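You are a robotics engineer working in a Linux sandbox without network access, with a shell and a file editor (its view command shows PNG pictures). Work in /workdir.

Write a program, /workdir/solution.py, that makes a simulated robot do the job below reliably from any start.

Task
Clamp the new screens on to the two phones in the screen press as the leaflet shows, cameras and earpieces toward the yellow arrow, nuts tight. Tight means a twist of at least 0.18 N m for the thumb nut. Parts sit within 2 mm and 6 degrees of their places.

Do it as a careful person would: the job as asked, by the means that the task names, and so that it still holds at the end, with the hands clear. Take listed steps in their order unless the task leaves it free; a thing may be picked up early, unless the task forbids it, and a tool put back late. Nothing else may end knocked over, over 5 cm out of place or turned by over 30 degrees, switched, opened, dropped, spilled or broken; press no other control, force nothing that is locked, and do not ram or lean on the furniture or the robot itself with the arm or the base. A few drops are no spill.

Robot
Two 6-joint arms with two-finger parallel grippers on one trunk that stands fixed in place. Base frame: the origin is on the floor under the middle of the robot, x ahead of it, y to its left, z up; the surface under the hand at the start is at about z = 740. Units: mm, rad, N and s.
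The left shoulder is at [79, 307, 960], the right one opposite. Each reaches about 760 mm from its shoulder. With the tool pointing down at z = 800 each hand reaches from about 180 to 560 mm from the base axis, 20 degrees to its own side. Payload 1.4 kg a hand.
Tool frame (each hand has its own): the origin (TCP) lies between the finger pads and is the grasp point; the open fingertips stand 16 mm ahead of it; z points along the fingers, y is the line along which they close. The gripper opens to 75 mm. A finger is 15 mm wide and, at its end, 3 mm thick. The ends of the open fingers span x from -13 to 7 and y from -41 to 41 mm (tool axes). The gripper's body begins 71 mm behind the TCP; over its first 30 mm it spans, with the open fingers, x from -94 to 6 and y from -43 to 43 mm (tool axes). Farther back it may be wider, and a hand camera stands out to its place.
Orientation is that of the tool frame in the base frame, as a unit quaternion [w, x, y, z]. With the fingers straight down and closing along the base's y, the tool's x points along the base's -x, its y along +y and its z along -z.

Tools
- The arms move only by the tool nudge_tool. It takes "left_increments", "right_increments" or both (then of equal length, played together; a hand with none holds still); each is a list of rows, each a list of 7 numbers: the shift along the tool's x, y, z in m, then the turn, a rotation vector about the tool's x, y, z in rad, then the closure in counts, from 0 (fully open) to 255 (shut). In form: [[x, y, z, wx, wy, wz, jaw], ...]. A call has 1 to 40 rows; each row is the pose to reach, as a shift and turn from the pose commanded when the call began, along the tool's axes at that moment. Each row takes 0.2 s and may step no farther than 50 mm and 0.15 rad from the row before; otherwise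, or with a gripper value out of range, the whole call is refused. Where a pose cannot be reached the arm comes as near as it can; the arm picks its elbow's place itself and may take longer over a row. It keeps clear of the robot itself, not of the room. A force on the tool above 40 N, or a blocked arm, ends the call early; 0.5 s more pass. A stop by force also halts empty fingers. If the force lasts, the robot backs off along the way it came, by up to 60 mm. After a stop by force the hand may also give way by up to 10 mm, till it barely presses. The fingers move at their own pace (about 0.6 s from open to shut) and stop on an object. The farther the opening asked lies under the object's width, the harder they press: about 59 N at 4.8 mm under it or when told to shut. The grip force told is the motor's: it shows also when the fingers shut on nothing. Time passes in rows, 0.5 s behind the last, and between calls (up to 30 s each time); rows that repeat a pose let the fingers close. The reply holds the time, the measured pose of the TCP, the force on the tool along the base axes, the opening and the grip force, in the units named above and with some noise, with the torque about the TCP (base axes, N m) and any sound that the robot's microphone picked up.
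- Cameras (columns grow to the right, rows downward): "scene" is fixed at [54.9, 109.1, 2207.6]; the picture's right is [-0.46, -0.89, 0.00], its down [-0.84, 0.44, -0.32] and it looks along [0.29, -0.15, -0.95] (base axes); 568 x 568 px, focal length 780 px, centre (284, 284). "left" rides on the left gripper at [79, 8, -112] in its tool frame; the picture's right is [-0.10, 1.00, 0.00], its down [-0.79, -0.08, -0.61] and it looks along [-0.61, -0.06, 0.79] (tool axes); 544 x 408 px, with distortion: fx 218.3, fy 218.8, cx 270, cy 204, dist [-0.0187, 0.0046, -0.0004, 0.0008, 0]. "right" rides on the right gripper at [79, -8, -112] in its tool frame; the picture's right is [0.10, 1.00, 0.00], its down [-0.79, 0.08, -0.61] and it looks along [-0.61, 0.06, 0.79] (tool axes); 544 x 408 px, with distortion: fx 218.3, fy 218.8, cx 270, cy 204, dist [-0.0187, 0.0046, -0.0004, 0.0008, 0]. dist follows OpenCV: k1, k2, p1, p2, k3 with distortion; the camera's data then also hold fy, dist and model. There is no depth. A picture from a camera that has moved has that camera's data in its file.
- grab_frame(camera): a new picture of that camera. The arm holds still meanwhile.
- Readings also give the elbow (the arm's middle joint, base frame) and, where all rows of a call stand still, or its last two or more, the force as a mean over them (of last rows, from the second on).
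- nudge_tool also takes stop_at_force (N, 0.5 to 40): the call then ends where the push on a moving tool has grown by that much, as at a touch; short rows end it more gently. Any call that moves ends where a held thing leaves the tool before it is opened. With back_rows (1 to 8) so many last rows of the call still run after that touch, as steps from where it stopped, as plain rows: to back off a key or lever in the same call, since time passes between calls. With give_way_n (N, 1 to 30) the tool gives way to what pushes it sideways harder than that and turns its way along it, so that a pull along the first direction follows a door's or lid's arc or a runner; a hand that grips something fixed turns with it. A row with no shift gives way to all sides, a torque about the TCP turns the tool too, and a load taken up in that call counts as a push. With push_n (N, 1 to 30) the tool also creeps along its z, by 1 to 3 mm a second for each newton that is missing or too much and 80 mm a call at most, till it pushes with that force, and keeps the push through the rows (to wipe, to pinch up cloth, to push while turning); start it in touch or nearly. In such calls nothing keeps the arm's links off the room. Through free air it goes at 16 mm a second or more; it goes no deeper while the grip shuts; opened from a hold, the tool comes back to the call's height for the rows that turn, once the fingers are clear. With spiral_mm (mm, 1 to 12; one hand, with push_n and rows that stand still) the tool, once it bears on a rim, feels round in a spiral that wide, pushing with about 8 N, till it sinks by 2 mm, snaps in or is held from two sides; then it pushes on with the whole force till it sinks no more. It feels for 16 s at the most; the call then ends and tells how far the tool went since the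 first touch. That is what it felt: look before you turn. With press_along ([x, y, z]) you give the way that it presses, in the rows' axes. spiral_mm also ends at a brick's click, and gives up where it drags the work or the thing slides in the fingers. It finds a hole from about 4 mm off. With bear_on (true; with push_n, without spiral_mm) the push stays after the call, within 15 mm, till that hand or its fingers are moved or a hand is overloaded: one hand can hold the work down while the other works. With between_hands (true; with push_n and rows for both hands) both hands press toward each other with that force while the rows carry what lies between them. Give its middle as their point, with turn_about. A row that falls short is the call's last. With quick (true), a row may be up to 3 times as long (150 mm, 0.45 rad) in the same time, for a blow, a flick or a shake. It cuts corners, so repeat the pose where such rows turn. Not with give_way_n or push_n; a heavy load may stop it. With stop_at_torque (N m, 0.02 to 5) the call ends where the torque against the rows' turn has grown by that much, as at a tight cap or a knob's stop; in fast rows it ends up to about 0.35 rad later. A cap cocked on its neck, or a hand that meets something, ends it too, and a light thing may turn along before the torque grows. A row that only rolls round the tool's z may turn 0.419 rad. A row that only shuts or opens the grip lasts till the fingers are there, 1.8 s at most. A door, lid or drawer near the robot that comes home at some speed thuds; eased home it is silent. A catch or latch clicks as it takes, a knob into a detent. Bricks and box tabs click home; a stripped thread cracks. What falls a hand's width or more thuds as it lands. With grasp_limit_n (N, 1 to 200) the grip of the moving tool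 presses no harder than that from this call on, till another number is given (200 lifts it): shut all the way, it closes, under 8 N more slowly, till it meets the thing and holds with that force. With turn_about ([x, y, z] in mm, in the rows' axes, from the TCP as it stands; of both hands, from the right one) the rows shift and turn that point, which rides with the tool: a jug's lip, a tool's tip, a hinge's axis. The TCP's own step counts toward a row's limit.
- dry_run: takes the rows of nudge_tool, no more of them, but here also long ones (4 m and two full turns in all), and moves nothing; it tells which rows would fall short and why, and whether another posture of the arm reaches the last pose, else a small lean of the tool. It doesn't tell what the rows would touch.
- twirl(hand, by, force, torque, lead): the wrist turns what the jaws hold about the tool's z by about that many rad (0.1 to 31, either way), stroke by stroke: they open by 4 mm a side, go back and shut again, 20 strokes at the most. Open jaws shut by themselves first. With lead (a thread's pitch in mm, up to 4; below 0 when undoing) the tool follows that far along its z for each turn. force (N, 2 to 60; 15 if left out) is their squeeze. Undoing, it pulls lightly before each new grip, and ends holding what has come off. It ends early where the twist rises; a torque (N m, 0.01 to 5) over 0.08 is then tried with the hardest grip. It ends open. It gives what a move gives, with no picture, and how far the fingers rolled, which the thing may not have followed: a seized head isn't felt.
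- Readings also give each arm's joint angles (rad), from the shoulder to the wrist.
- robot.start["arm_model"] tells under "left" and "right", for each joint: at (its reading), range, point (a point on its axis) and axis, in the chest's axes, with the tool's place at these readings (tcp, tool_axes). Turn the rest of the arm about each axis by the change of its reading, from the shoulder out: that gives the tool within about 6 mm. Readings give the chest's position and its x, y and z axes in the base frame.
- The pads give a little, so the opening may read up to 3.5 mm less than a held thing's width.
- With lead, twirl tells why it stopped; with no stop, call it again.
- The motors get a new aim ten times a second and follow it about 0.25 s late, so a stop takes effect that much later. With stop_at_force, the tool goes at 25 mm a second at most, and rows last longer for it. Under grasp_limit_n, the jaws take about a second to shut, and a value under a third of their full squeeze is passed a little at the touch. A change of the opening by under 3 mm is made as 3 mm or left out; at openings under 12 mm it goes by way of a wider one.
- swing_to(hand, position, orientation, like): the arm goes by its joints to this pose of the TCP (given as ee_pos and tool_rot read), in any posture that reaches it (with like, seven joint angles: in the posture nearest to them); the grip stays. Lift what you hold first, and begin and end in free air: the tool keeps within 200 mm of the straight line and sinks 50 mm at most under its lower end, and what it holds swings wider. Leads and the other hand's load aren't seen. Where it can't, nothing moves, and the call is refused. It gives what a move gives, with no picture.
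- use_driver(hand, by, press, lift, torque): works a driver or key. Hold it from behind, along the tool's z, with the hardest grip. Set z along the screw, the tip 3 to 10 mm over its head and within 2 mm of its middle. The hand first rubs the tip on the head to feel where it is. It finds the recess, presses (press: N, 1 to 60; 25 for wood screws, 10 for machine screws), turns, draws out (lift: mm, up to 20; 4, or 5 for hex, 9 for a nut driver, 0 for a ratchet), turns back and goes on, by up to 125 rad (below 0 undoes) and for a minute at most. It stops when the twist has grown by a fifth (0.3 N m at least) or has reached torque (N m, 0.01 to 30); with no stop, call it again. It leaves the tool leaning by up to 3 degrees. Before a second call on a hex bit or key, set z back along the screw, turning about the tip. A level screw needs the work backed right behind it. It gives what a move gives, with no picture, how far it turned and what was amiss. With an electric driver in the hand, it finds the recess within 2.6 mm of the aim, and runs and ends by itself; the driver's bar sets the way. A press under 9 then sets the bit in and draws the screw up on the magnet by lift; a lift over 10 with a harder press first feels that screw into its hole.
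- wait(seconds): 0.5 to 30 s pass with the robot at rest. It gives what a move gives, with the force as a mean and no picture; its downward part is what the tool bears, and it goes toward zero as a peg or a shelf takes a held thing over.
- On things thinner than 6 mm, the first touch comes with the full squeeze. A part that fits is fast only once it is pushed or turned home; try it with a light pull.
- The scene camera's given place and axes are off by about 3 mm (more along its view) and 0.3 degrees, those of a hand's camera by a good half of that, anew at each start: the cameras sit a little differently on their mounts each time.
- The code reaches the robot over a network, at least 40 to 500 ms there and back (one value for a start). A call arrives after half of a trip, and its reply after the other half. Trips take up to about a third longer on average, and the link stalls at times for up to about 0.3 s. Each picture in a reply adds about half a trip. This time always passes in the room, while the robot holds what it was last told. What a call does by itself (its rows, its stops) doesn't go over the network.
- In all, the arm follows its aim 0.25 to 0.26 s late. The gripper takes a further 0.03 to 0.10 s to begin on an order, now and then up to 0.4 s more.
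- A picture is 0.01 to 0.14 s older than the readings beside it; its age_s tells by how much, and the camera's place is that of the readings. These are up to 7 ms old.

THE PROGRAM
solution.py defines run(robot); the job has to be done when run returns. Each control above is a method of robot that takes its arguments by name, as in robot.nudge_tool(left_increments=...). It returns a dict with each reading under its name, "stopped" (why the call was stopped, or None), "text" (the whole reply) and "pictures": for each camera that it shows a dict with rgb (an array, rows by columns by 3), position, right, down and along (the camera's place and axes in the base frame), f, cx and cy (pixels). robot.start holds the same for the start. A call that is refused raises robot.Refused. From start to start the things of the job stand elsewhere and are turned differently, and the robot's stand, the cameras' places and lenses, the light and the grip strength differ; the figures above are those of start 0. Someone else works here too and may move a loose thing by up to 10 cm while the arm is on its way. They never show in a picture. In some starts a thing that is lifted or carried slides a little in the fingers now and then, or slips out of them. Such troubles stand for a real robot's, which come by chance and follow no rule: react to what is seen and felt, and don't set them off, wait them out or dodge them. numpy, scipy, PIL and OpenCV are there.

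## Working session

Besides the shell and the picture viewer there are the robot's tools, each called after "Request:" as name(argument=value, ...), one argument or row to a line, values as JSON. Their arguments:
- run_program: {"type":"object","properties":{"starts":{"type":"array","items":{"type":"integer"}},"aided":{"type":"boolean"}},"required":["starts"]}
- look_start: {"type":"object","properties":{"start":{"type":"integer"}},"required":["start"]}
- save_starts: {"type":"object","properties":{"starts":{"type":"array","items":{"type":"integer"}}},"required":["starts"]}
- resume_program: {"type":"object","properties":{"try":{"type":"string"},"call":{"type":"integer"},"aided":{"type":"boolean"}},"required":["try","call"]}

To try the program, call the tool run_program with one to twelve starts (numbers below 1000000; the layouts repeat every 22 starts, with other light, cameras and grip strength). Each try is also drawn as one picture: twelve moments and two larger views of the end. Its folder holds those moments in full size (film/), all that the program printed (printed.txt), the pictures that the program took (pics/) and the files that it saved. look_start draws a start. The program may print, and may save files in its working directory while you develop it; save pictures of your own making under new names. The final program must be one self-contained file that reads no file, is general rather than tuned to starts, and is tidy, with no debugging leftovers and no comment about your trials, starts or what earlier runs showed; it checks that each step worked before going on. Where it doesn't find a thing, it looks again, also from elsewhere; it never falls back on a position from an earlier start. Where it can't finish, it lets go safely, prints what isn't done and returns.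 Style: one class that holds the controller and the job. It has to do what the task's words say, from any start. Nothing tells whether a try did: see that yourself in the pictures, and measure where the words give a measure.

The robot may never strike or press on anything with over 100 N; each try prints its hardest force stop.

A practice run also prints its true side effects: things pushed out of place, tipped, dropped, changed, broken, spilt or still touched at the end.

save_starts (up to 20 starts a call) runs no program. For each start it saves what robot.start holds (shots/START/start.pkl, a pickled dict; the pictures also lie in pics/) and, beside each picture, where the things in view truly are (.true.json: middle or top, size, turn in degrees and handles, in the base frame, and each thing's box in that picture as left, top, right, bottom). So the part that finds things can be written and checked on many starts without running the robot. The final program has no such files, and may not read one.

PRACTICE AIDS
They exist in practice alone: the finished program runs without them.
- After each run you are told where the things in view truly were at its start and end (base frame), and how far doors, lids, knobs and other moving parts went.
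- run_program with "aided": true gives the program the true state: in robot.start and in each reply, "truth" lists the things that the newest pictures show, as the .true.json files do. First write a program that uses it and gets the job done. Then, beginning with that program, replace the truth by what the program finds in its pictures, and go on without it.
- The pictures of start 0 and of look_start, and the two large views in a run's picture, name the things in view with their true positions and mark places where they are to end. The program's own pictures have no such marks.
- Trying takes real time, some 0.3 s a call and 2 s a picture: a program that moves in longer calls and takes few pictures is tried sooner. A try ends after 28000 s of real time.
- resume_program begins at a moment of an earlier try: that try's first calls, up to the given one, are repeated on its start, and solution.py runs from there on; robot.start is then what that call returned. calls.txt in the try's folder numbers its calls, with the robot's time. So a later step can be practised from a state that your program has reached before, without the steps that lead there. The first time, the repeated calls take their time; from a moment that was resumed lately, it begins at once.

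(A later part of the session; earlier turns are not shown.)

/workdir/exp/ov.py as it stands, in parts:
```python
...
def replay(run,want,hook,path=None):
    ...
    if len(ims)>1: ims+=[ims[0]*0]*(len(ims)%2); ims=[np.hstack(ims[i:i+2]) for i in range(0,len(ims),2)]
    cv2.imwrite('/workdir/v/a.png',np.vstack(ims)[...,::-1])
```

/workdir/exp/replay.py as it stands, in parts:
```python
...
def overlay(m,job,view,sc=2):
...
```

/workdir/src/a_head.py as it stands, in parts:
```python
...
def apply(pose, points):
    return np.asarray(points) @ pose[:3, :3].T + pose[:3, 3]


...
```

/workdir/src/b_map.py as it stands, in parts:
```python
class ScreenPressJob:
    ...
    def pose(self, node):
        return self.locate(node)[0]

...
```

```bash
cd /workdir; sed -n '/^\[390\] PICK/,/^\[468\]/p' runs/027_start30/dev.txt | grep -E "drive" | cut -c1-130 | sed -n '1,4p;10p;18,38p'
```

```text
[391]       drive r 17 want [  -1  515 -173 -721 -183  -32] miss [ 1  2  1 -5  3 -6] sag [ 0  4 -1 -3  3 -2]
[393]       drive r 14 want [ -18   18  156 -210   65  -79] miss [ 1 -8  4  4  1 -1] sag [ 0  4 -1 -3  3 -2]
[395]       drive r 10 want [ -5  -7  33 -36  13 -16] miss [ 5 -6 -6  6 -2 13] sag [ 0  7 -3 -4  2 -2]
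[397]       drive r 10 want [ -5   5   7  -5   1 -16] miss [ 4 -8 -2  4  7 12] sag [-2  9 -1 -6  3 -7]
[409]       drive r 10 want [-4 12 -5  0  2 -3] miss [ 3 -8 -2  5  2  3] sag [-10  20   6 -18  -4 -18]
[425]       drive r 10 want [ 0 10  0 -3  7  1] miss [-1 -9 -2  4  0 -1] sag [-13  20   5 -20  -7 -20]
[427]       drive r 10 want [ 1 11 -1 -3 -1  2] miss [ -1 -10   0   1  -1  -2] sag [-13  20   6 -20  -7 -20]
[429]       drive r 9 want [   0 -110  -84  194    0    0] miss [-12  31  12 -20   1 -10] sag [-12  20   6 -20  -6 -19]
[430]       drive r 13 want [  51   72  -71   20 -181  195] miss [-11  14   4 -18  -4 -20] sag [-12  20   6 -20  -6 -19]
[432]       drive r 13 want [  10   43   63 -118   21    7] miss [-11   1  18 -18 -11 -20] sag [-12  20   6 -20  -6 -19]
[434]       drive r 10 want [  7  -2 -14  18  10  14] miss [ -8  12  -8  -5  -4 -16] sag [ -9  20   1 -15  -2 -14]
[436]       drive r 10 want [  7 -21  26  -4   5  12] miss [ -6  13  -8 -11  -9 -10] sag [ -6  16   4 -13  -1  -8]
[438]       drive r 10 want [  7 -12   6  11   8  11] miss [-4 -1 14 -4 -6  0] sag [-4 11  6 -9  2 -5]
[440]       drive r 10 want [  3  15 -39  11  10  -1] miss [-3  4  2 -7  1 -7] sag [-2 11  1 -8  4 -5]
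[442]       drive r 10 want [  3 -21  29  -8   2   6] miss [-1  4  3 -4  1  2] sag [-1 10  1 -5  4 -3]
[444]       drive r 10 want [ 0 -9  6 -1  0 -4] miss [ 1  4  4  4 -4 -3] sag [-1  8 -1 -4  4 -4]
[446]       drive r 10 want [ 0 -5  0 -5  3  3] miss [ 0 -2 10 -7  1  0] sag [-1  7 -2 -5  5 -2]
[451]       drive r 53 want [-341 -787 1551 -782   54  -63] miss [ 0 10 -8  9  4 -5] sag [-1  8 -6 -2  4 -2]
[453]       drive r 10 want [  21   87  110 -327  -46   -7] miss [-1  3 -2  4  3  3] sag [-1  8 -6 -2  4 -2]
[455]       drive r 10 want [  5  -5  -3   6 -12  -3] miss [-2  6  1 -3  7 -6] sag [ 0  7 -5 -4  3 -4]
[457]       drive r 10 want [ 2 -5  0 -1 -6  5] miss [ 0  4 -4  9  2 -3] sag [ 0  5 -5 -3  1 -1]
[459]       drive r 10 want [ 1 -4  3 -9 -3  2] miss [ 1  1  1 10 -1  1] sag [ 0  3 -4 -6  0  0]
[461]       drive r 10 want [  1  -1   0 -13  -2  -1] miss [-2  3  1  5  2 -2] sag [  0   3  -4 -10   1  -1]
[463]       drive r 10 want [ 2 -3 -1 -6 -2  0] miss [ 0  5 -2  4  0  5] sag [  0   2  -4 -11   0   0]
[465]       drive r 10 want [-1 -7  1  0  2 -4] miss [0 1 2 8 1 2] sag [  0   0  -4 -13   0  -2]
[467]       drive r 10 want [  0   0   0 -13  -2  -2] miss [-1  4 -1  6  1  1] sag [  0  -1  -4 -16   0  -2]
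```

```bash
cd /workdir/exp; cat > r10.py <<'E'
from ov import *
import functools,sys; print=functools.partial(print,file=sys.stderr)
ims=[]
def hook(m,job,v,k):
    arm=v.arm; T=job.pose(arm.tool); ims.append(overlay(m,job,v,2)); Ti=np.linalg.inv(T)
    for x in (80,-80):
        for y in (46,-46): print(k,'post',x,y,m.apply(Ti@job.pose(job.press),(x,y,62.7)))
    print([(n.parent is job.press and n.local[:3,3]) for n in job.nuts], 'cam',m.apply(np.linalg.inv(job.pose(job.press))@T,m.CAMERA),'low',(m.apply(np.linalg.inv(job.pose(job.table))@T,m.BODY_POINTS)[:,2]).min())
replay('027_start30',{410,466},hook)
cv2.imwrite('/workdir/v/a.png',np.hstack(ims)[...,::-1])
E
python3 r10.py
```

```text
410 post 80 46 [ 39.7 -67.3 -96.4]
410 post 80 -46 [  60.3 -154.1 -118.9]
410 post -80 46 [ 144.3  -14.3 -205.3]
410 post -80 -46 [ 164.8 -101.2 -227.8]
[array([80. , 46. , 54.3]), array([ 80.2, -46.1,  54.2]), False, array([-80. , -46. ,  54.3])] cam [21.4 96.9 45.6] low 30.614597296190176
466 post 80 46 [-50.7 194.1  -2. ]
466 post 80 -46 [-58.5 102.7   5.5]
466 post -80 46 [  41.8  175.7 -131.2]
466 post -80 -46 [  34.    84.3 -123.8]
[array([80. , 46. , 54.2]), array([ 80.2, -46.1,  54.2]), False, array([-80. , -46. ,  54.3])] cam [-106.2 -126.8   17.4] low 2.1920551456827138
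```

View /workdir/v/a.png

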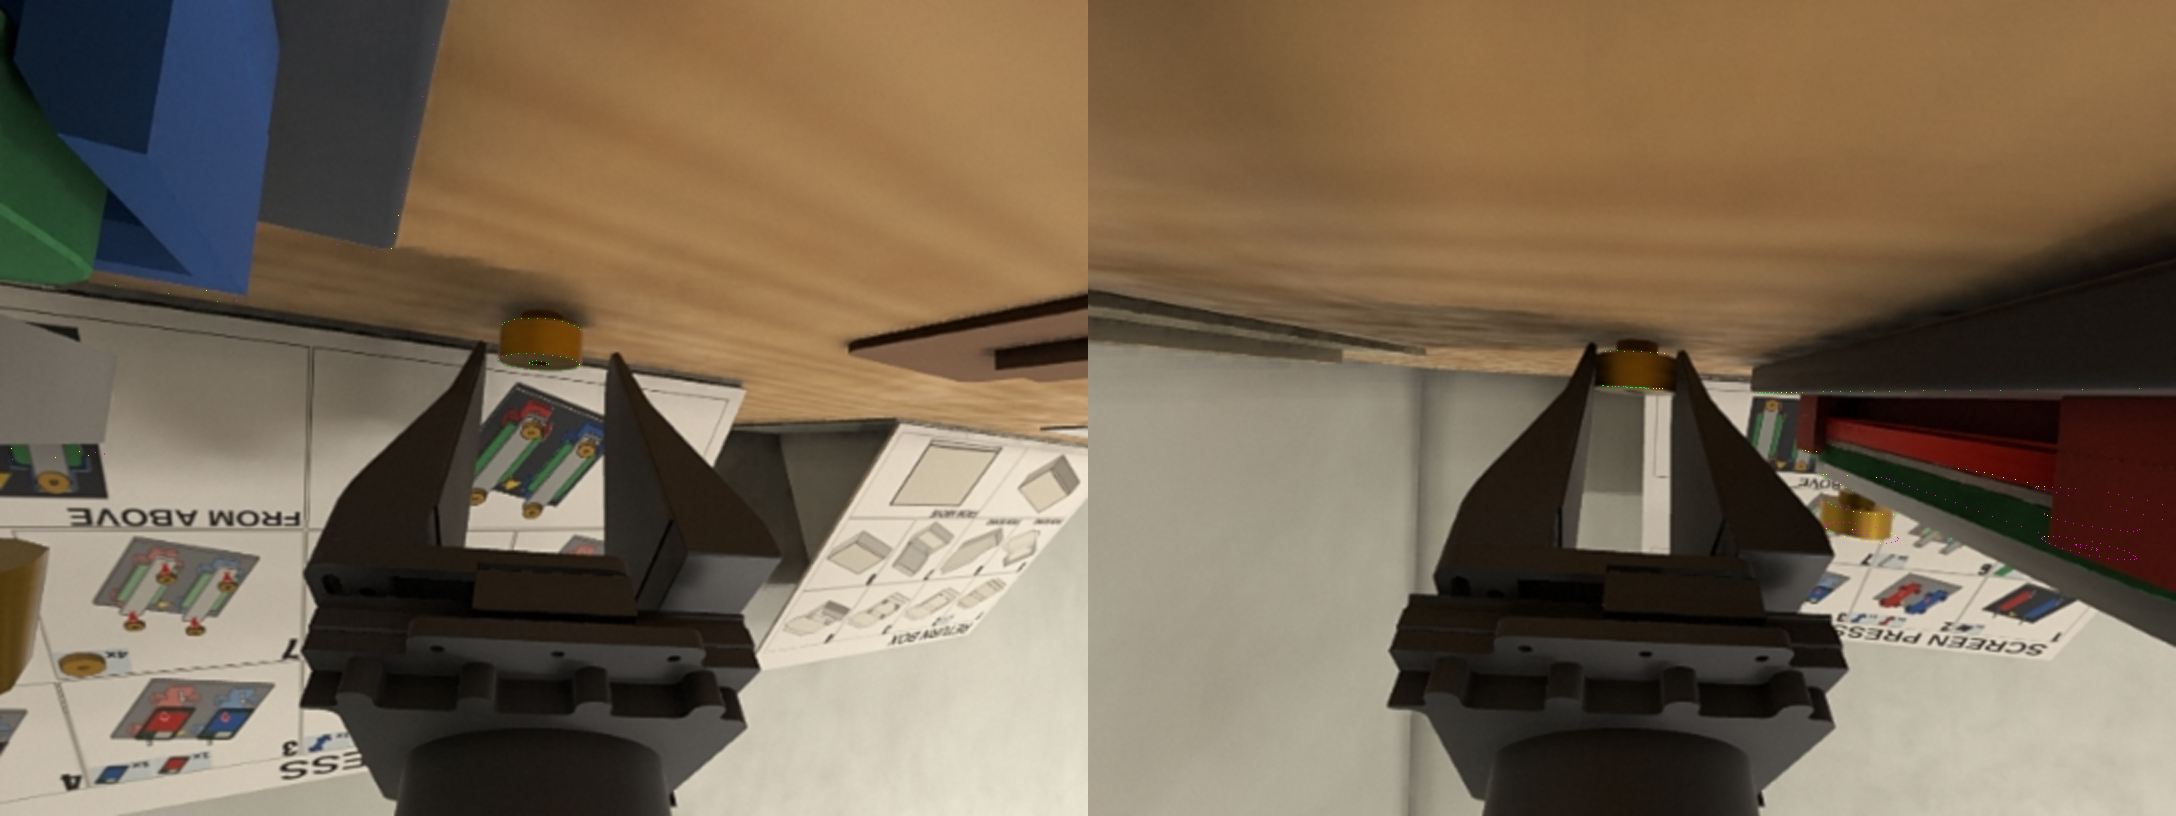

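```bash
cd /workdir && ls && wc -l src/*.py && cat mk.sh fk.sh brief.sh && cat src/a_head.py
```

```text
brief.sh
exp
fk.sh
kin.py
mk.sh
pics
runs
shots
solution.py
src
start0
v
  284 src/a_head.py
  146 src/b_map.py
  337 src/c_see.py
  191 src/d_move.py
  395 src/e_job.py
  197 src/f_nut.py
 1550 total
#!/bin/bash
# mk.sh script [run call] : dev build, optionally with an embedded checkpoint
cd /workdir; cat src/[a-f]_*.py exp/dev.py exp/$1.py > solution.py
[ -n "$2" ] && python3 -c "
import base64,zlib
print('STATE = ($3,', base64.b64encode(zlib.compress(open('runs/$2/ck$3.pkl','rb').read())), ')')" >> solution.py
python3 -c "import solution"
#!/bin/bash
cd /workdir; L=${@:-$(seq 0 21)}; echo $L | tr ' ' '\n' | OMP_NUM_THREADS=1 xargs -P2 -I{} sh -c 'python3 -u exp/fake.py {} > /tmp/fk_{} 2>&1'; for i in $L; do cat /tmp/fk_$i; done | grep -v "^Both\|^Not in\|^Nuts that" | uniq | sed -E 's/ calls [0-9]+ rows [0-9]+//; s/ T[lr][0-9]+\/[0-9]{3}//g; :a; s/ [a-z]{2}:[rl]-?[0-9]+\/[1234]?[0-9]( |$)/\1/g; ta; s/>\([-0-9,]+\)/>/g' | cut -c1-250 | head -60
#!/bin/bash
for r in /workdir/runs/$1*; do echo $r; grep -E "^\[[0-9]+\] [A-Z]|Error" $r/dev.txt | python3 -c "
import sys,re
o=''
for l in sys.stdin:
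    l=re.sub(r' F .*| cost.*','',l.strip()); w=l.split()
    if len(w)>1 and w[1]=='PICK': o+='\n'+l.replace('PICK ','')
    elif len(w)>1 and w[1] in('SUNK','LOWERED'): o+=' '+w[1][0]+re.findall(r'-?\d+\.\d*',l)[2]
    elif len(w)>1 and w[1]=='SEATED': o+=' ='+','.join(re.findall(r'-?\d+\.\d*',l))
    else: o+=' | '+l[:150]
print(o[1:])"; done
"""Clamps new screens on to two phones in a screen press.

The arms' readings are off by degrees, so the hand cameras do the measuring: outlines of
the parts are fitted to the pictures, and one Kalman filter joins the fits into a map of
the parts and a model of each arm's errors. Units are mm, rad and N. Poses are 4 x 4
matrices; a part's x runs along it toward the arrow, and z = 0 is its underside.
"""
import itertools
from functools import partial
from types import SimpleNamespace

import cv2
import numpy as np
from numpy.linalg import inv, norm, solve
from scipy.optimize import linear_sum_assignment
from scipy.spatial.transform import Rotation

DEG = np.pi / 180
ORIGIN = (0, 0, 0)

# The press.
PLATE_TOP, BRACKET_TOP, POST_TOP, POST_X, BAY_Y = 14.0, 35.0, 62.7, 80.0, 46.0
RISER, BAR_TOP, THREAD_TOP, PITCH = 11.0, 48.3, 54.3, 1.0

# Colours as limits on log(red / green), log(blue / green) and brightness.
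WOOD = np.array([140.0, 110.0, 76.0])
COLOURS = {
    "red": ((0.6, -0.5, 5), (9, 0.5, 999)),
    "blue": ((-9, 0.28, 5), (-0.22, 9, 999)),
    "green": ((-9, -0.8, 5), (-0.25, 0.08, 999)),
    "board": ((-9, -0.8, 5), (-0.01, 0.2, 110)),
    "cream": ((-0.08, -0.62, 50), (0.25, -0.06, 999)),
    "yellow": ((-0.05, -9, 5), (0.6, -0.56, 999)),
    "slate": ((-0.2, -0.17, 18), (0.13, 0.25, 110)),
    "black": ((-0.26, -0.22, 0), (0.2, 0.38, 75)),
    "grey": ((-0.13, -0.18, 40), (0.12, 0.2, 999)),
    "white": ((-0.13, -0.15, 70), (0.12, 0.2, 999)),
    "wood": ((0.12, -0.62, 40), (0.4, -0.2, 999)),
}


def frame(shift=(0, 0, 0), turn=(0, 0, 0)):
    pose = np.eye(4)
    pose[:3, :3] = cv2.Rodrigues(np.array(turn, float))[0]
    pose[:3, 3] = shift
    return pose


def unpack(step):
    return frame(step[:3], step[3:])


def pack(pose):
    return np.r_[pose[:3, 3], Rotation.from_matrix(pose[:3, :3]).as_rotvec()]


def spin(angle):
    return frame(turn=(0, 0, angle))


def raised(pose, height):
    return frame((0, 0, height)) @ pose


def heading(pose):
    return np.arctan2(pose[1, 0], pose[0, 0])


def apply(pose, points):
    return np.asarray(points) @ pose[:3, :3].T + pose[:3, 3]


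def adjoint(pose):
    """Takes a small motion in the pose's own axes to the axes of its parent."""
    matrix = np.zeros((6, 6))
    matrix[:3, :3] = matrix[3:, 3:] = pose[:3, :3]
    matrix[:3, 3:] = np.cross(pose[:3, 3], pose[:3, :3].T).T
    return matrix


def spread(x, y, z, roll, pitch, yaw):
    """Six lengths and angles, the angles given in degrees."""
    return np.array([x, y, z, roll * DEG, pitch * DEG, yaw * DEG])


# The arm: where each joint sits on the link before it, and its axis.
LINKS = [((0, 0, 0), 2), ((20, 0, 0), 1), ((0, 0, 264), 1), ((245, 0, 60), 1), ((74, 0, 0), 2), ((0, 0, 0), 0)]
FLANGE = frame((166.3, 0, -44), (0, np.pi / 2, 0))
UPPER_ARM, FOREARM, STRAIGHT = 264.0, np.hypot(245, 60), np.arctan2(60, 245) - np.pi / 2


def forward(shoulder, joints):
    """The tool's pose, and the motion that each joint gives (columns, base frame)."""
    pose, origins, axes = frame(shoulder), [], []
    for (shift, axis), angle in zip(LINKS, joints):
        pose = pose @ frame(shift, np.eye(3)[axis] * angle)
        origins.append(pose[:3, 3])
        axes.append(pose[:3, axis])
    return pose @ FLANGE, np.c_[np.cross(origins, axes), axes].T


def inverse(shoulder, pose):
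    """Joint angles for a tool pose; the elbow comes out straight where it is too far."""
    wrist = (pose @ inv(FLANGE))[:3, 3] - shoulder
    swing = np.arctan2(wrist[1], wrist[0])
    hand = spin(-swing) @ pose
    side, pitch = np.arcsin(np.clip(hand[1, 2], -1, 1)), np.arctan2(-hand[2, 2], hand[0, 2])
    out, up = norm(wrist[:2]) - 20 - 74 * np.cos(pitch), wrist[2] + 74 * np.sin(pitch)
    bend = np.arccos(np.clip((out**2 + up**2 - UPPER_ARM**2 - FOREARM**2) / (2 * UPPER_ARM * FOREARM), -1, 1))
    lift = np.arctan2(out, up) - np.arctan2(FOREARM * np.sin(bend), UPPER_ARM + FOREARM * np.cos(bend))
    elbow = bend + STRAIGHT
    rest = spin(-side) @ frame(turn=(0, -pitch, 0)) @ hand
    return np.array([swing, lift, elbow, pitch - lift - elbow, side, np.arctan2(rest[2, 1], rest[1, 1])])


def hand_pose(point, yaw=0.0, lean=0.0):
    """Fingers down, then leaning so that they point forward, then turned about the vertical."""
    return frame(point, (0, 0, yaw)) @ frame(turn=(0, np.pi - lean, 0))


def box(x0, x1, y0, y1):
    (x0, x1), (y0, y1) = sorted((x0, x1)), sorted((y0, y1))
    return np.array([[x0, y0], [x1, y0], [x1, y1], [x0, y1]], float)


def rounded(half_x, half_y, radius):
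    corners = np.repeat([(1, 1), (-1, 1), (-1, -1), (1, -1)], 5, axis=0) * [half_x - radius, half_y - radius]
    angles = (np.arange(4)[:, None] + np.linspace(0, 1, 5)).ravel() * np.pi / 2
    return corners + radius * np.c_[np.cos(angles), np.sin(angles)]


def disc(x, y, radius, sides=12):
    angles = np.arange(sides) * 2 * np.pi / sides
    return (x, y) + radius / np.cos(np.pi / sides) * np.c_[np.cos(angles), np.sin(angles)]


def prism(outline, bottom, top, colour=None, hole=False, noise=1.0):
    """A convex piece of a part, with points along its upper edge. Without a colour it only hides others."""
    points, along = [], []
    corners = outline[::-1] if hole else outline
    for start, side in zip(corners, np.roll(corners, -1, 0) - corners):
        count = max(1, round(norm(side) ** 0.75 / 1.5))
        points += [(*(start + side * (i + 0.5) / count), top) for i in range(count)]
        along += [(*(side / norm(side)), 0)] * count
    return SimpleNamespace(outline=outline, bottom=bottom, top=top, colour=colour, hole=hole, noise=noise,
                           points=np.array(points), along=np.array(along))


def mark(outline, height, colour, noise=1.0):
    return prism(outline, height, height, colour, noise=noise)


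def holes(places, radius, height, colour):
    return [prism(disc(x, 0, radius), height, height, colour, hole=True) for x in places]


def press_shape():
    paint = PLATE_TOP + 0.2
    return [prism(box(-99.9, 99.9, -89.7, 89.7), 0, PLATE_TOP - 0.5, "slate"),
            mark(box(-65, 65, 31, 61), paint, "blue"),
            mark(box(-65, 65, -61, -31), paint, "red"),
            mark(np.array([[70.3, -13.1], [92.5, 0], [70.3, 13.1]]), paint, "yellow"),
            *[prism(disc(x, y, 3), PLATE_TOP, POST_TOP) for x in (POST_X, -POST_X) for y in (BAY_Y, -BAY_Y)]]


def mould_shape(colour):
    pieces = [prism(rounded(92.1, 18, 5), 0, 8, colour), *holes((POST_X, -POST_X), 3.5, 8, colour)]
    for x, y in itertools.product((1, -1), repeat=2):
        pieces += [prism(box(45.5 * x, 63.5 * x, 18 * y, 32.5 * y), 0, 8),
                   prism(box(45.5 * x, 63.5 * x, 29.8 * y, 32.5 * y), 8, 21, colour),
                   prism(box(60.8 * x, 63.5 * x, 14.5 * y, 32.5 * y), 8, 21, colour)]
    return pieces


def phone_shape(colour):
    return [prism(rounded(59, 28, 6.5), 0, 6.4), mark(rounded(58.2, 27.1, 6), 6.45, "cream", 1.2),
            mark(rounded(56.2, 25.1, 4), 6.5, "board", 1.2), mark(box(-42.6, 24.6, -23, 23), 6.5, colour, 1.2),
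            mark(box(29.3, 50.6, -2.5, 20), 6.5, "white")]


def screen_shape(colour):
    display = [mark(box(-53.7, 47.7, -25.05, 25.05), 2.7, "black")] if colour == "white" else []
    return [prism(rounded(59, 28, 6.7), 0, 2.7, colour), *display]


def pad_shape():
    return [prism(rounded(59, 28, 7), 0, 7.2, "green")]


def bar_shape():
    return [prism(rounded(92, 15, 5), 0, 10, "grey"), *holes((POST_X, -POST_X), 3.5, 10, "grey")]


def nut_shape():
    return [prism(disc(0, 0, 13.65, 32), 4.8, 16, "yellow"), *holes((0,), 3.3, 16, "yellow")]


# A finger's corners in the tool frame (y outward from its pad), and the lines that outline it.
FINGER = np.array([(7, 0, 16), (7, 2.8, 16), (7.1, 7.6, -11.3), (6.9, 23.3, -48.1), (15.6, 17.6, -62),
                   (-7.3, 0, 14.5), (-36, 0, -27), (15, 0, -70)])
FINGER_LINES = [(1, 2, 8), (2, 3, 16), (3, 4, 5), (6, 5, 16)]
RACK = np.array([(26.8, -30, -74.1), (26.8, 30, -74.1)])


def lattice(low, high, pitch):
    axes = [np.linspace(a, b, int(np.ceil((b - a) / pitch)) + 1) for a, b in zip(low, high)]
    return np.array(list(itertools.product(*axes)))


# Points that fill a finger, and the rest of the hand with its camera.
FINGER_POINTS = np.vstack([lattice((-7.3 - 0.68 * (16 - z), 0, z), (7, np.interp(-z, (-16, 11, 48), (2.8, 7.6, 23)), z), 6)
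                           for z in (16, 12, 8, 3, -3, -11, -20, -30, -40, -50, -60)])
CAMERA = (79, 0, -112)
BODY_POINTS = np.vstack([lattice((-94, -46, -101), (10, 46, -71), 12), lattice((-84, -40, -200), (-4, 40, -101), 25),
                         lattice((0, -12, -124), (65, 12, -108), 10),
                         apply(frame(CAMERA, (0, -0.66, 0)), lattice((-14, -22, -19), (14, 22, 9), 10))])
SIGHT_LINE = np.linspace((0, 0, 14), CAMERA, 30)

# The platform that the arms stand on.
PLATFORM = np.array([(-80, -440, 780), (168, 440, 853)])
PLATFORM_POINTS = lattice(PLATFORM[0], PLATFORM[1] + 3, 20)


def box_distance(points, low, high):
    beyond = np.maximum(low - points, points - high)
    return norm(np.maximum(beyond, 0), axis=1) + np.minimum(beyond.max(1), 0)


def eased(rows):
    """Shares of a move, row by row, that starts and ends gently."""
    return (1 - np.cos(np.linspace(0, np.pi, int(np.ceil(rows)) + 1)[1:])) / 2


def blend(start, end, share):
    step = pack(inv(start) @ end)
    return start @ unpack(share * step)


def project(picture, points):
    """Pixels of points given in the camera's frame."""
    x, y = np.moveaxis(points[..., :2] / np.maximum(points[..., 2:], 5), -1, 0)
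    k1, k2, p1, p2, k3 = picture.get("dist", np.zeros(5))
    r = np.minimum(x * x + y * y, 4)
    bulge = 1 + r * (k1 + r * (k2 + r * k3)) + 2 * np.clip(p1 * y + p2 * x, -0.01, 0.01)
    return np.stack([picture["f"] * (x * bulge + p2 * r) + picture["cx"] - 0.5,
                     picture.get("fy", picture["f"]) * (y * bulge + p1 * r) + picture["cy"] - 0.5], -1)


def sample(image, pixels, how=cv2.INTER_LINEAR):
    pixels = pixels.astype(np.float32)
    if pixels.ndim == 2:
        return sample(image, pixels[None], how)[0]
    return cv2.remap(image, pixels[..., 0], pixels[..., 1], how)


def limits(colour):
    bounds = np.array(COLOURS[colour], np.float32)
    bounds[:, 2] = np.log(bounds[:, 2] + 2) / 4
    return bounds


def belongs(tints, bounds):
    """How surely (0 to 1) each tint lies within a colour's limits."""
    margin = np.minimum(tints - bounds[..., 0, :], bounds[..., 1, :] - tints)
    return np.clip(0.5 + np.minimum(np.minimum(margin[..., 0], margin[..., 1]), margin[..., 2]) / 0.1, 0, 1)


def contrast(inner, outer):
    step = norm(inner - outer, axis=-1)
    return step / (step + 0.12 * norm(inner + outer, axis=-1) + 0.005)


def fill(image, pixels, value):
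    cv2.fillPoly(image, [np.round(pixels * 8).astype(np.int32)], value, shift=3)


def hull(pixels):
    return cv2.convexHull(pixels.astype(np.float32))[:, 0]


def select(edges, chosen):
    return SimpleNamespace(**{name: values[chosen] for name, values in vars(edges).items()})
```

```bash
cd /workdir && cat src/b_map.py src/d_move.py
```

```text
class ScreenPressJob:
    """Finds the parts, drives both arms and stacks the two bays of the press."""

    ARM_ERROR = spread(1.5, 1.5, 1.5, 0.3, 0.3, 0.3)
    FRICTION = np.array([4, 14, 5, 7, 8, 7]) * 1e-3
    SIDESTEP = np.array([9, 0, 0, 0, -22, 20]) * 1e-3
    STIFFNESS = np.array([80, 80, 80, 10, 10, 10]) * 1e3
    JOINT_LOW = np.array([-1.5, -1.4, STRAIGHT + 0.3, -1.46, -1.46, -1.98])
    JOINT_HIGH = np.array([1.5, 1.9, 1.41, 1.46, 1.46, 1.98])
    CRUISE = 85.0
    TIP_HEIGHT = {"mould": 1.5, "phone": -0.5, "screen": -0.3, "pad": 1.3, "bar": 2.0, "nut": 5.0}
    SQUEEZE = {"mould": 40, "phone": 18, "screen": 10, "pad": 12, "bar": 45, "nut": 25}
    NUT_SQUEEZE, NUT_TORQUE = 42, 0.38
    MOST_LEAN = {"mould": 35, "phone": 40, "screen": 40, "pad": 40, "bar": 35, "nut": 35}

    def __init__(self, robot):
        self.robot, self.reply = robot, robot.start
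        self.nodes, self.cov = [], np.zeros((0, 0))
        self.floor = self.add_node(None, np.eye(4), np.zeros(6))
        self.table = self.add_node(self.floor, frame((0, 0, 740)), spread(0, 0, 7, 0.1, 0.1, 0))
        self.arms, self.things, self.spots = [], [], []
        self.wall, self.berth = -380.0, 5.0
        self.add_arm("right", -1)
        self.add_arm("left", 1)
        self.press = self.add_thing("press", press_shape())
        self.phones = [self.add_thing("phone", phone_shape(c), c, RISER) for c in ("blue", "red")]
        self.moulds = [self.add_thing("mould", mould_shape(c), c) for c in ("blue", "red")]
        self.pads = [self.add_thing("pad", pad_shape()) for _ in range(2)]
        self.screens = [self.add_thing("screen", screen_shape(c), c, RISER) for c in ("white", "black")][::-1]
        self.bars = [self.add_thing("bar", bar_shape()) for _ in range(2)]
        self.nuts = [self.add_thing("nut", nut_shape()) for _ in range(4)]

    # The map: a tree of frames whose errors share one covariance.

    def add_states(self, sigmas):
        first = len(self.cov)
        self.cov = np.pad(self.cov, (0, len(sigmas)))
        self.cov[first:, first:] = np.diag(np.square(sigmas))
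        return slice(first, len(self.cov))

    def add_node(self, parent, local, sigmas, arm=None):
        node = SimpleNamespace(number=len(self.nodes), parent=parent, local=local, arm=arm,
                               states=self.add_states(sigmas))
        self.nodes.append(node)
        return node

    def add_arm(self, name, side):
        """An arm with unknown errors, which add up to a few mm only in front of its shoulder."""
        arm = SimpleNamespace(name=name, side=side, shoulder=np.array([60, 300 * side, 960.0]),
                              errors=np.zeros(12), sag=np.zeros(6), gains=None, held=None, jaw=0,
                              anchored=False, parked=False, surveyed=False)
        arm.states = self.add_states(np.array([0.8, 1, 1, 3, 3, 3, 0, 0.7, 0.7, 2.5, 2.5, 2.5]) * DEG)
        arm.command = self.read_pose(arm)
        arm.mounts = [inv(arm.command) @ self.camera_pose(self.reply["pictures"][name])]
        arm.foot = self.add_node(self.floor, frame(arm.shoulder), spread(15, 15, 15, 0.3, 0.3, 0))
        arm.tool = self.add_node(arm.foot, np.eye(4), self.ARM_ERROR, arm)
        arm.camera = self.add_node(arm.tool, arm.mounts[0], spread(1.8, 1.8, 2.5, 0.15, 0.15, 0.15))
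        arm.joints = inverse(ORIGIN, hand_pose((290, 0, -80)))
        self.arms.append(arm)
        self.fuse(arm.tool, self.floor, np.diag([1, 1, 1, 0, 0, 0]) / 2.5**2, np.zeros(6))
        self.note_joints(arm, inverse(arm.shoulder, arm.command))

    def add_thing(self, kind, pieces, colour="", rest=0.0):
        thing = self.add_node(self.table, np.eye(4), np.zeros(6))
        vars(thing).update(kind=kind, name=f"{colour} {kind}".strip(), pieces=pieces, rest=rest, found=False, known=False, last=None,
                           size=np.r_[2 * pieces[0].outline.max(0), pieces[0].top], stances=[], done=False, tight=False)
        self.things.append(thing)
        return thing

    def read_pose(self, arm):
        w, x, y, z = self.reply[f"{arm.name}_tool_rot"]
        return frame(self.reply[f"{arm.name}_ee_pos"], Rotation.from_quat([x, y, z, w]).as_rotvec())

    def opening(self, arm):
        return self.reply[f"{arm.name}_gripper_width"]

    @staticmethod
    def camera_pose(picture):
        axes = np.array([picture["right"], picture["down"], picture["along"]]).T
        return frame(picture["position"], Rotation.from_matrix(axes).as_rotvec())

    @staticmethod
    def error_terms(arm, joints):
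        """How an arm's offsets and its give under its own weight add to its joint angles."""
        pose, motions = forward(arm.shoulder, joints)
        centre = apply(pose, (-44, 0, -130))
        drop = -(motions[2] + np.cross(motions[3:].T, centre)[:, 2]) / 300
        return np.c_[np.eye(6), np.diag(drop - [0, 1, 1, 0, 0, 0])]

    def locate(self, node):
        """A frame's pose in the base frame, and how each state moves it."""
        if node.parent is not None:
            base, jacobian = self.locate(node.parent)
        else:
            base, jacobian = np.eye(4), np.zeros((6, len(self.cov)))
        if node.arm is not None:
            arm = node.arm
            terms = self.error_terms(arm, arm.joints)
            tool, motions = forward(ORIGIN, arm.joints + terms @ arm.errors)
            jacobian[:, arm.states] = adjoint(base) @ motions @ terms
            base = base @ tool
        pose = base @ node.local
        jacobian[:, node.states] += adjoint(pose)
        return pose, jacobian

    def pose(self, node):
        return self.locate(node)[0]

    def relate(self, node, other):
        """The node's pose in the other's frame, and how each state moves it in its own axes."""
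        (pose, jacobian), (base, base_jacobian) = self.locate(node), self.locate(other)
        return inv(base) @ pose, adjoint(inv(pose)) @ (jacobian - base_jacobian)

    def attach(self, node, parent):
        change = np.eye(len(self.cov))
        node.local, change[node.states] = self.relate(node, parent)
        node.parent, self.cov = parent, change @ self.cov @ change.T

    def loosen(self, node, sigmas, keep=1.0):
        self.cov[node.states] *= keep
        self.cov[:, node.states] *= keep
        self.cov[node.states, node.states] += np.diag(np.square(sigmas))

    def fuse(self, node, other, information, pull):
        """Takes in a measurement of the node's pose in the other's frame, in information form."""
        before, jacobian = self.relate(node, other)
        link = self.cov @ jacobian.T
        prior = jacobian @ link
        gain = link @ inv(np.eye(6) + information @ prior)
        goal = before @ unpack(jacobian @ gain @ pull)
        for _ in range(2):
            step = link @ solve(prior + 1e-12 * np.eye(6), pack(inv(self.relate(node, other)[0]) @ goal))
            for each in self.nodes:
                each.local = each.local @ unpack(step[each.states])
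            for arm in self.arms:
                arm.errors = arm.errors + step[arm.states]
        self.cov = self.cov - gain @ information @ link.T
        self.cov = (self.cov + self.cov.T) / 2

    def note_joints(self, arm, joints):
        """Takes in new joint readings; the unexplained part of the arm's error fades as it moves."""
        keep = 0.93 * np.exp(-norm(joints - arm.joints) / 0.1)
        arm.joints = joints
        arm.tool.local = unpack(keep * pack(arm.tool.local))
        self.loosen(arm.tool, self.ARM_ERROR * np.sqrt(1 - keep**2), keep)

    # Moving. A step that goes wrong raises RuntimeError, and the part is tried again.

    @staticmethod
    def posture(arm, pose):
        """The true joint angles for a pose of the tool."""
        return inverse(ORIGIN, inv(arm.foot.local) @ pose)

    def aim(self, arm, pose):
        """The joint readings at which the tool truly has this pose."""
        joints = true = self.posture(arm, pose @ inv(arm.tool.local))
        for _ in range(2):
            joints = true - self.error_terms(arm, joints) @ arm.errors
        return joints

    def leeway(self, arm, pose):
        """How far the joints stay from their limits at this pose; below zero it is out of reach."""
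        true = self.posture(arm, pose)
        if true[2] - STRAIGHT < 0.3:
            return -1.0
        joints = true - self.error_terms(arm, true) @ arm.errors
        return min(true[2] - STRAIGHT - 0.3, (joints - self.JOINT_LOW).min(), (self.JOINT_HIGH - joints).min())

    def within_reach(self, arm, pose):
        """The pose with the fingers tipped outward just as far as the arm needs."""
        swing = self.posture(arm, pose)[0]
        outward = frame(turn=np.array([np.sin(swing), -np.cos(swing), 0]) * DEG)
        tipped = pose
        for _ in range(30):
            if self.leeway(arm, tipped) >= 0:
                return tipped
            tipped = frame(pose[:3, 3]) @ outward @ frame(-pose[:3, 3]) @ tipped
        return pose

    def anchor(self, arm):
        """Makes the commanded pose known, since all other moves are relative to it."""
        pose = forward(arm.shoulder, np.clip(arm.joints + arm.sag, self.JOINT_LOW, self.JOINT_HIGH))[0]
        x, y, z, w = Rotation.from_matrix(pose[:3, :3]).as_quat()
        self.reply = self.robot.swing_to(hand=arm.name, position=pose[:3, 3].tolist(), orientation=[w, x, y, z])
        arm.command, arm.anchored = pose, True
        self.note_joints(arm, inverse(arm.shoulder, self.read_pose(arm)))

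    def send(self, arm, poses, **options):
        """Commands the tool through these poses, one a row."""
        for first in range(0, len(poses), 40):
            batch = poses[first:first + 40]
            steps = [pack(inv(arm.command) @ pose) / (1000, 1000, 1000, 1, 1, 1) for pose in batch]
            rows = [[*step.tolist(), arm.jaw] for step in steps]
            self.reply = self.robot.nudge_tool(**{f"{arm.name}_increments": rows}, **options)
            self.note_joints(arm, inverse(arm.shoulder, self.read_pose(arm)))
            arm.command = batch[-1]
            if self.reply["stopped"] or "out of reach" in self.reply["text"]:
                for each in self.arms:
                    each.command, each.anchored = forward(each.shoulder, each.joints + each.sag)[0], False
                if "stop_at_torque" in options and "torque" in (self.reply["stopped"] or ""):
                    return
                self.berth += 2 * ("robot's body" in self.reply["text"])
                raise RuntimeError(self.reply["stopped"] or f"the {arm.name} arm fell short")

    def lever(self, arm, joints):
        """How each joint moves the tool's origin and turns the tool, along the base axes."""
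        pose, motions = forward(arm.shoulder, joints)
        return adjoint(frame(-pose[:3, 3])) @ motions

    def drive(self, arm, path, pushes=(0, 0, 0), **options):
        """Runs through joint readings, leading each joint by its friction and by what it takes
        for the tool to exert the pushes (one force, or one a row)."""
        commands = [inverse(arm.shoulder, arm.command)]
        way = np.clip((commands[0] - arm.joints - arm.sag) / self.FRICTION, -1, 1)
        goals = np.array(path) + arm.sag + np.array(pushes) @ self.lever(arm, path[-1])[:3] / self.STIFFNESS
        for goal, step in zip(goals, np.diff([arm.joints, *path], axis=0)):
            way = np.clip(way + step / 0.002, -1, 1)
            commands.append(goal + way * self.FRICTION)
        poses = []
        for before, after in zip(commands, commands[1:]):
            step = pack(inv(forward(arm.shoulder, before)[0]) @ forward(arm.shoulder, after)[0])
            count = int(max(norm(step[:3]) / 47, norm(step[3:]) / 0.14)) + 1
            poses += [forward(arm.shoulder, joints)[0] for joints in np.linspace(before, after, count + 1)[1:]]
        self.send(arm, poses + poses[-1:], **options)
        if arm.held is not None and not self.grips(arm, arm.held):
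            raise RuntimeError(f"the {arm.held.name} slipped out")

    def glide(self, arm, pose, pitch=10.0, pushes=(0, 0, 0)):
        """Takes the tool along a straight line, by about pitch mm a row."""
        start = self.pose(arm.tool)
        step = pack(inv(start) @ pose)
        shares = eased(max(norm(step[:3]) / pitch, norm(step[3:]) / 0.06) + 1)
        self.drive(arm, [self.aim(arm, blend(start, pose, share)) for share in shares], pushes)

    def land(self, arm, pose, straight=0.0):
        """Comes down on a pose slowly, and always from the same side, so that friction and play act alike.
        The last stretch, and straight mm more, is vertical."""
        height = self.pose(arm.tool)[2, 3] - pose[2, 3] - straight
        heights = [*np.arange(height - 6, 14, -8), 11, *np.linspace(11, -straight, 9 + int(straight / 1.4))]
        if straight and height < 2:
            heights.insert(0, 3)
        path = [self.aim(arm, raised(pose, straight + height)) + self.SIDESTEP * np.clip(height / 7 - 0.55, 0, 1)
                for height in heights]
        self.drive(arm, path)
        arm.sag = np.clip(arm.sag + 0.35 * np.clip(path[-1] - arm.joints, -0.015, 0.015), -0.02, 0.02)

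    @staticmethod
    def finger_points(opening):
        finger = FINGER_POINTS + (0, opening / 2, 0)
        return np.r_[finger, finger * (1, -1, 1)]

    def headroom(self, arm, pose):
        """How far the hand may sink from this pose on a way across. A load is carried low, so that it can't fall far."""
        points = apply(pose, np.vstack([self.finger_points(self.opening(arm)), BODY_POINTS]))
        if arm.held is None:
            return apply(inv(self.pose(self.table)), points)[:, 2].min() - self.CRUISE
        half = arm.held.size * (0.5, 0.5, 0)
        points = np.r_[points, apply(pose @ arm.held.local, lattice(-half, half, 12))]
        room = apply(inv(self.pose(self.table)), points)[:, 2].min() - RISER
        for other in self.things:
            local = apply(inv(self.pose(other)), points)
            for piece in other.pieces if other.found and other is not arm.held else ():
                near = box_distance(local[:, :2], piece.outline.min(0), piece.outline.max(0)) < 12
                room = min(room, np.min(local[near, 2] - piece.top, initial=room))
        return room - 12

    def lifted(self, arm, pose):
        """A pose over this one at which the hand and its load clear everything on the table."""
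        for _ in range(2):
            pose = self.within_reach(arm, raised(pose, max(-self.headroom(arm, pose), 0)))
        return pose

    def climb(self, arm, pose):
        """Poses that lead straight up from this one to that height."""
        height = self.lifted(arm, pose)[2, 3] - pose[2, 3]
        return [self.within_reach(arm, raised(pose, height * share)) for share in [0, *eased(height / 11 + 0.5)]]

    def follow(self, arm, poses):
        self.drive(arm, np.clip([self.aim(arm, pose) for pose in poses], self.JOINT_LOW - 0.03, self.JOINT_HIGH + 0.03))

    def rise(self, arm):
        self.follow(arm, self.climb(arm, self.pose(arm.tool)))

    def travel(self, arm, pose):
        """Goes up, across and down to a pose."""
        if not arm.anchored:
            self.rise(arm)
            self.anchor(arm)
        up, down = self.climb(arm, self.pose(arm.tool)), self.climb(arm, pose)[::-1]
        first, last = self.posture(arm, up[-1]), self.posture(arm, down[0])
        shares = eased(np.abs(last - first).max() / (0.07 if arm.held is None else 0.035) + 1)
        across = [up[-1]] + [self.lifted(arm, arm.foot.local @ forward(ORIGIN, first + share * (last - first))[0])
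                             for share in shares]
        places = np.array([pose[:3, 3] for pose in across])
        ramp = (places[:, 2] - np.maximum(norm(places[:, None, :2] - places[:, :2], axis=2) - 8, 0)).max(1)
        across = [self.within_reach(arm, raised(pose, height - pose[2, 3])) for pose, height in zip(across, ramp)]
        self.follow(arm, up[1:] + across + down)

    def park(self, arm):
        if not arm.parked:
            y = max(420 * arm.side, self.wall + 100)
            self.travel(arm, hand_pose((250, y, 960), (y - arm.shoulder[1]) / 240))
            arm.parked = True

    def use(self, arm):
        """Gets the other arm out of this one's way."""
        for other in self.arms:
            if other is not arm:
                self.park(other)
        arm.parked = False

    def set_jaws(self, arm, opening, **options):
        arm.jaw = int(round(255 * (1 - min(opening, 75) / 75)))
        self.send(arm, [arm.command] * 2, **options)

    def grips(self, arm, thing):
        return -5 < self.opening(arm) - thing.size[1] < 2

    def look(self, arm, *things):
        view = self.take_view(arm)
        self.track(view, things)
        return view

    def servo(self, arm, node, goal, tolerance, observe, straight=0.0):
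        """Lands and looks, again and again, till a frame on the hand is at goal()."""
        for number in range(18):
            self.land(arm, goal() @ self.relate(arm.tool, node)[0], straight)
            observe()
            error = pack(inv(goal()) @ self.pose(node))
            self.trace_servo(node, error, tolerance)
            if np.abs(error / tolerance).max() < 1 + max(number - 5, 0) / 12:
                return
        raise RuntimeError(f"the {arm.name} hand did not settle")

    def trace_servo(self, *a):
        pass
```

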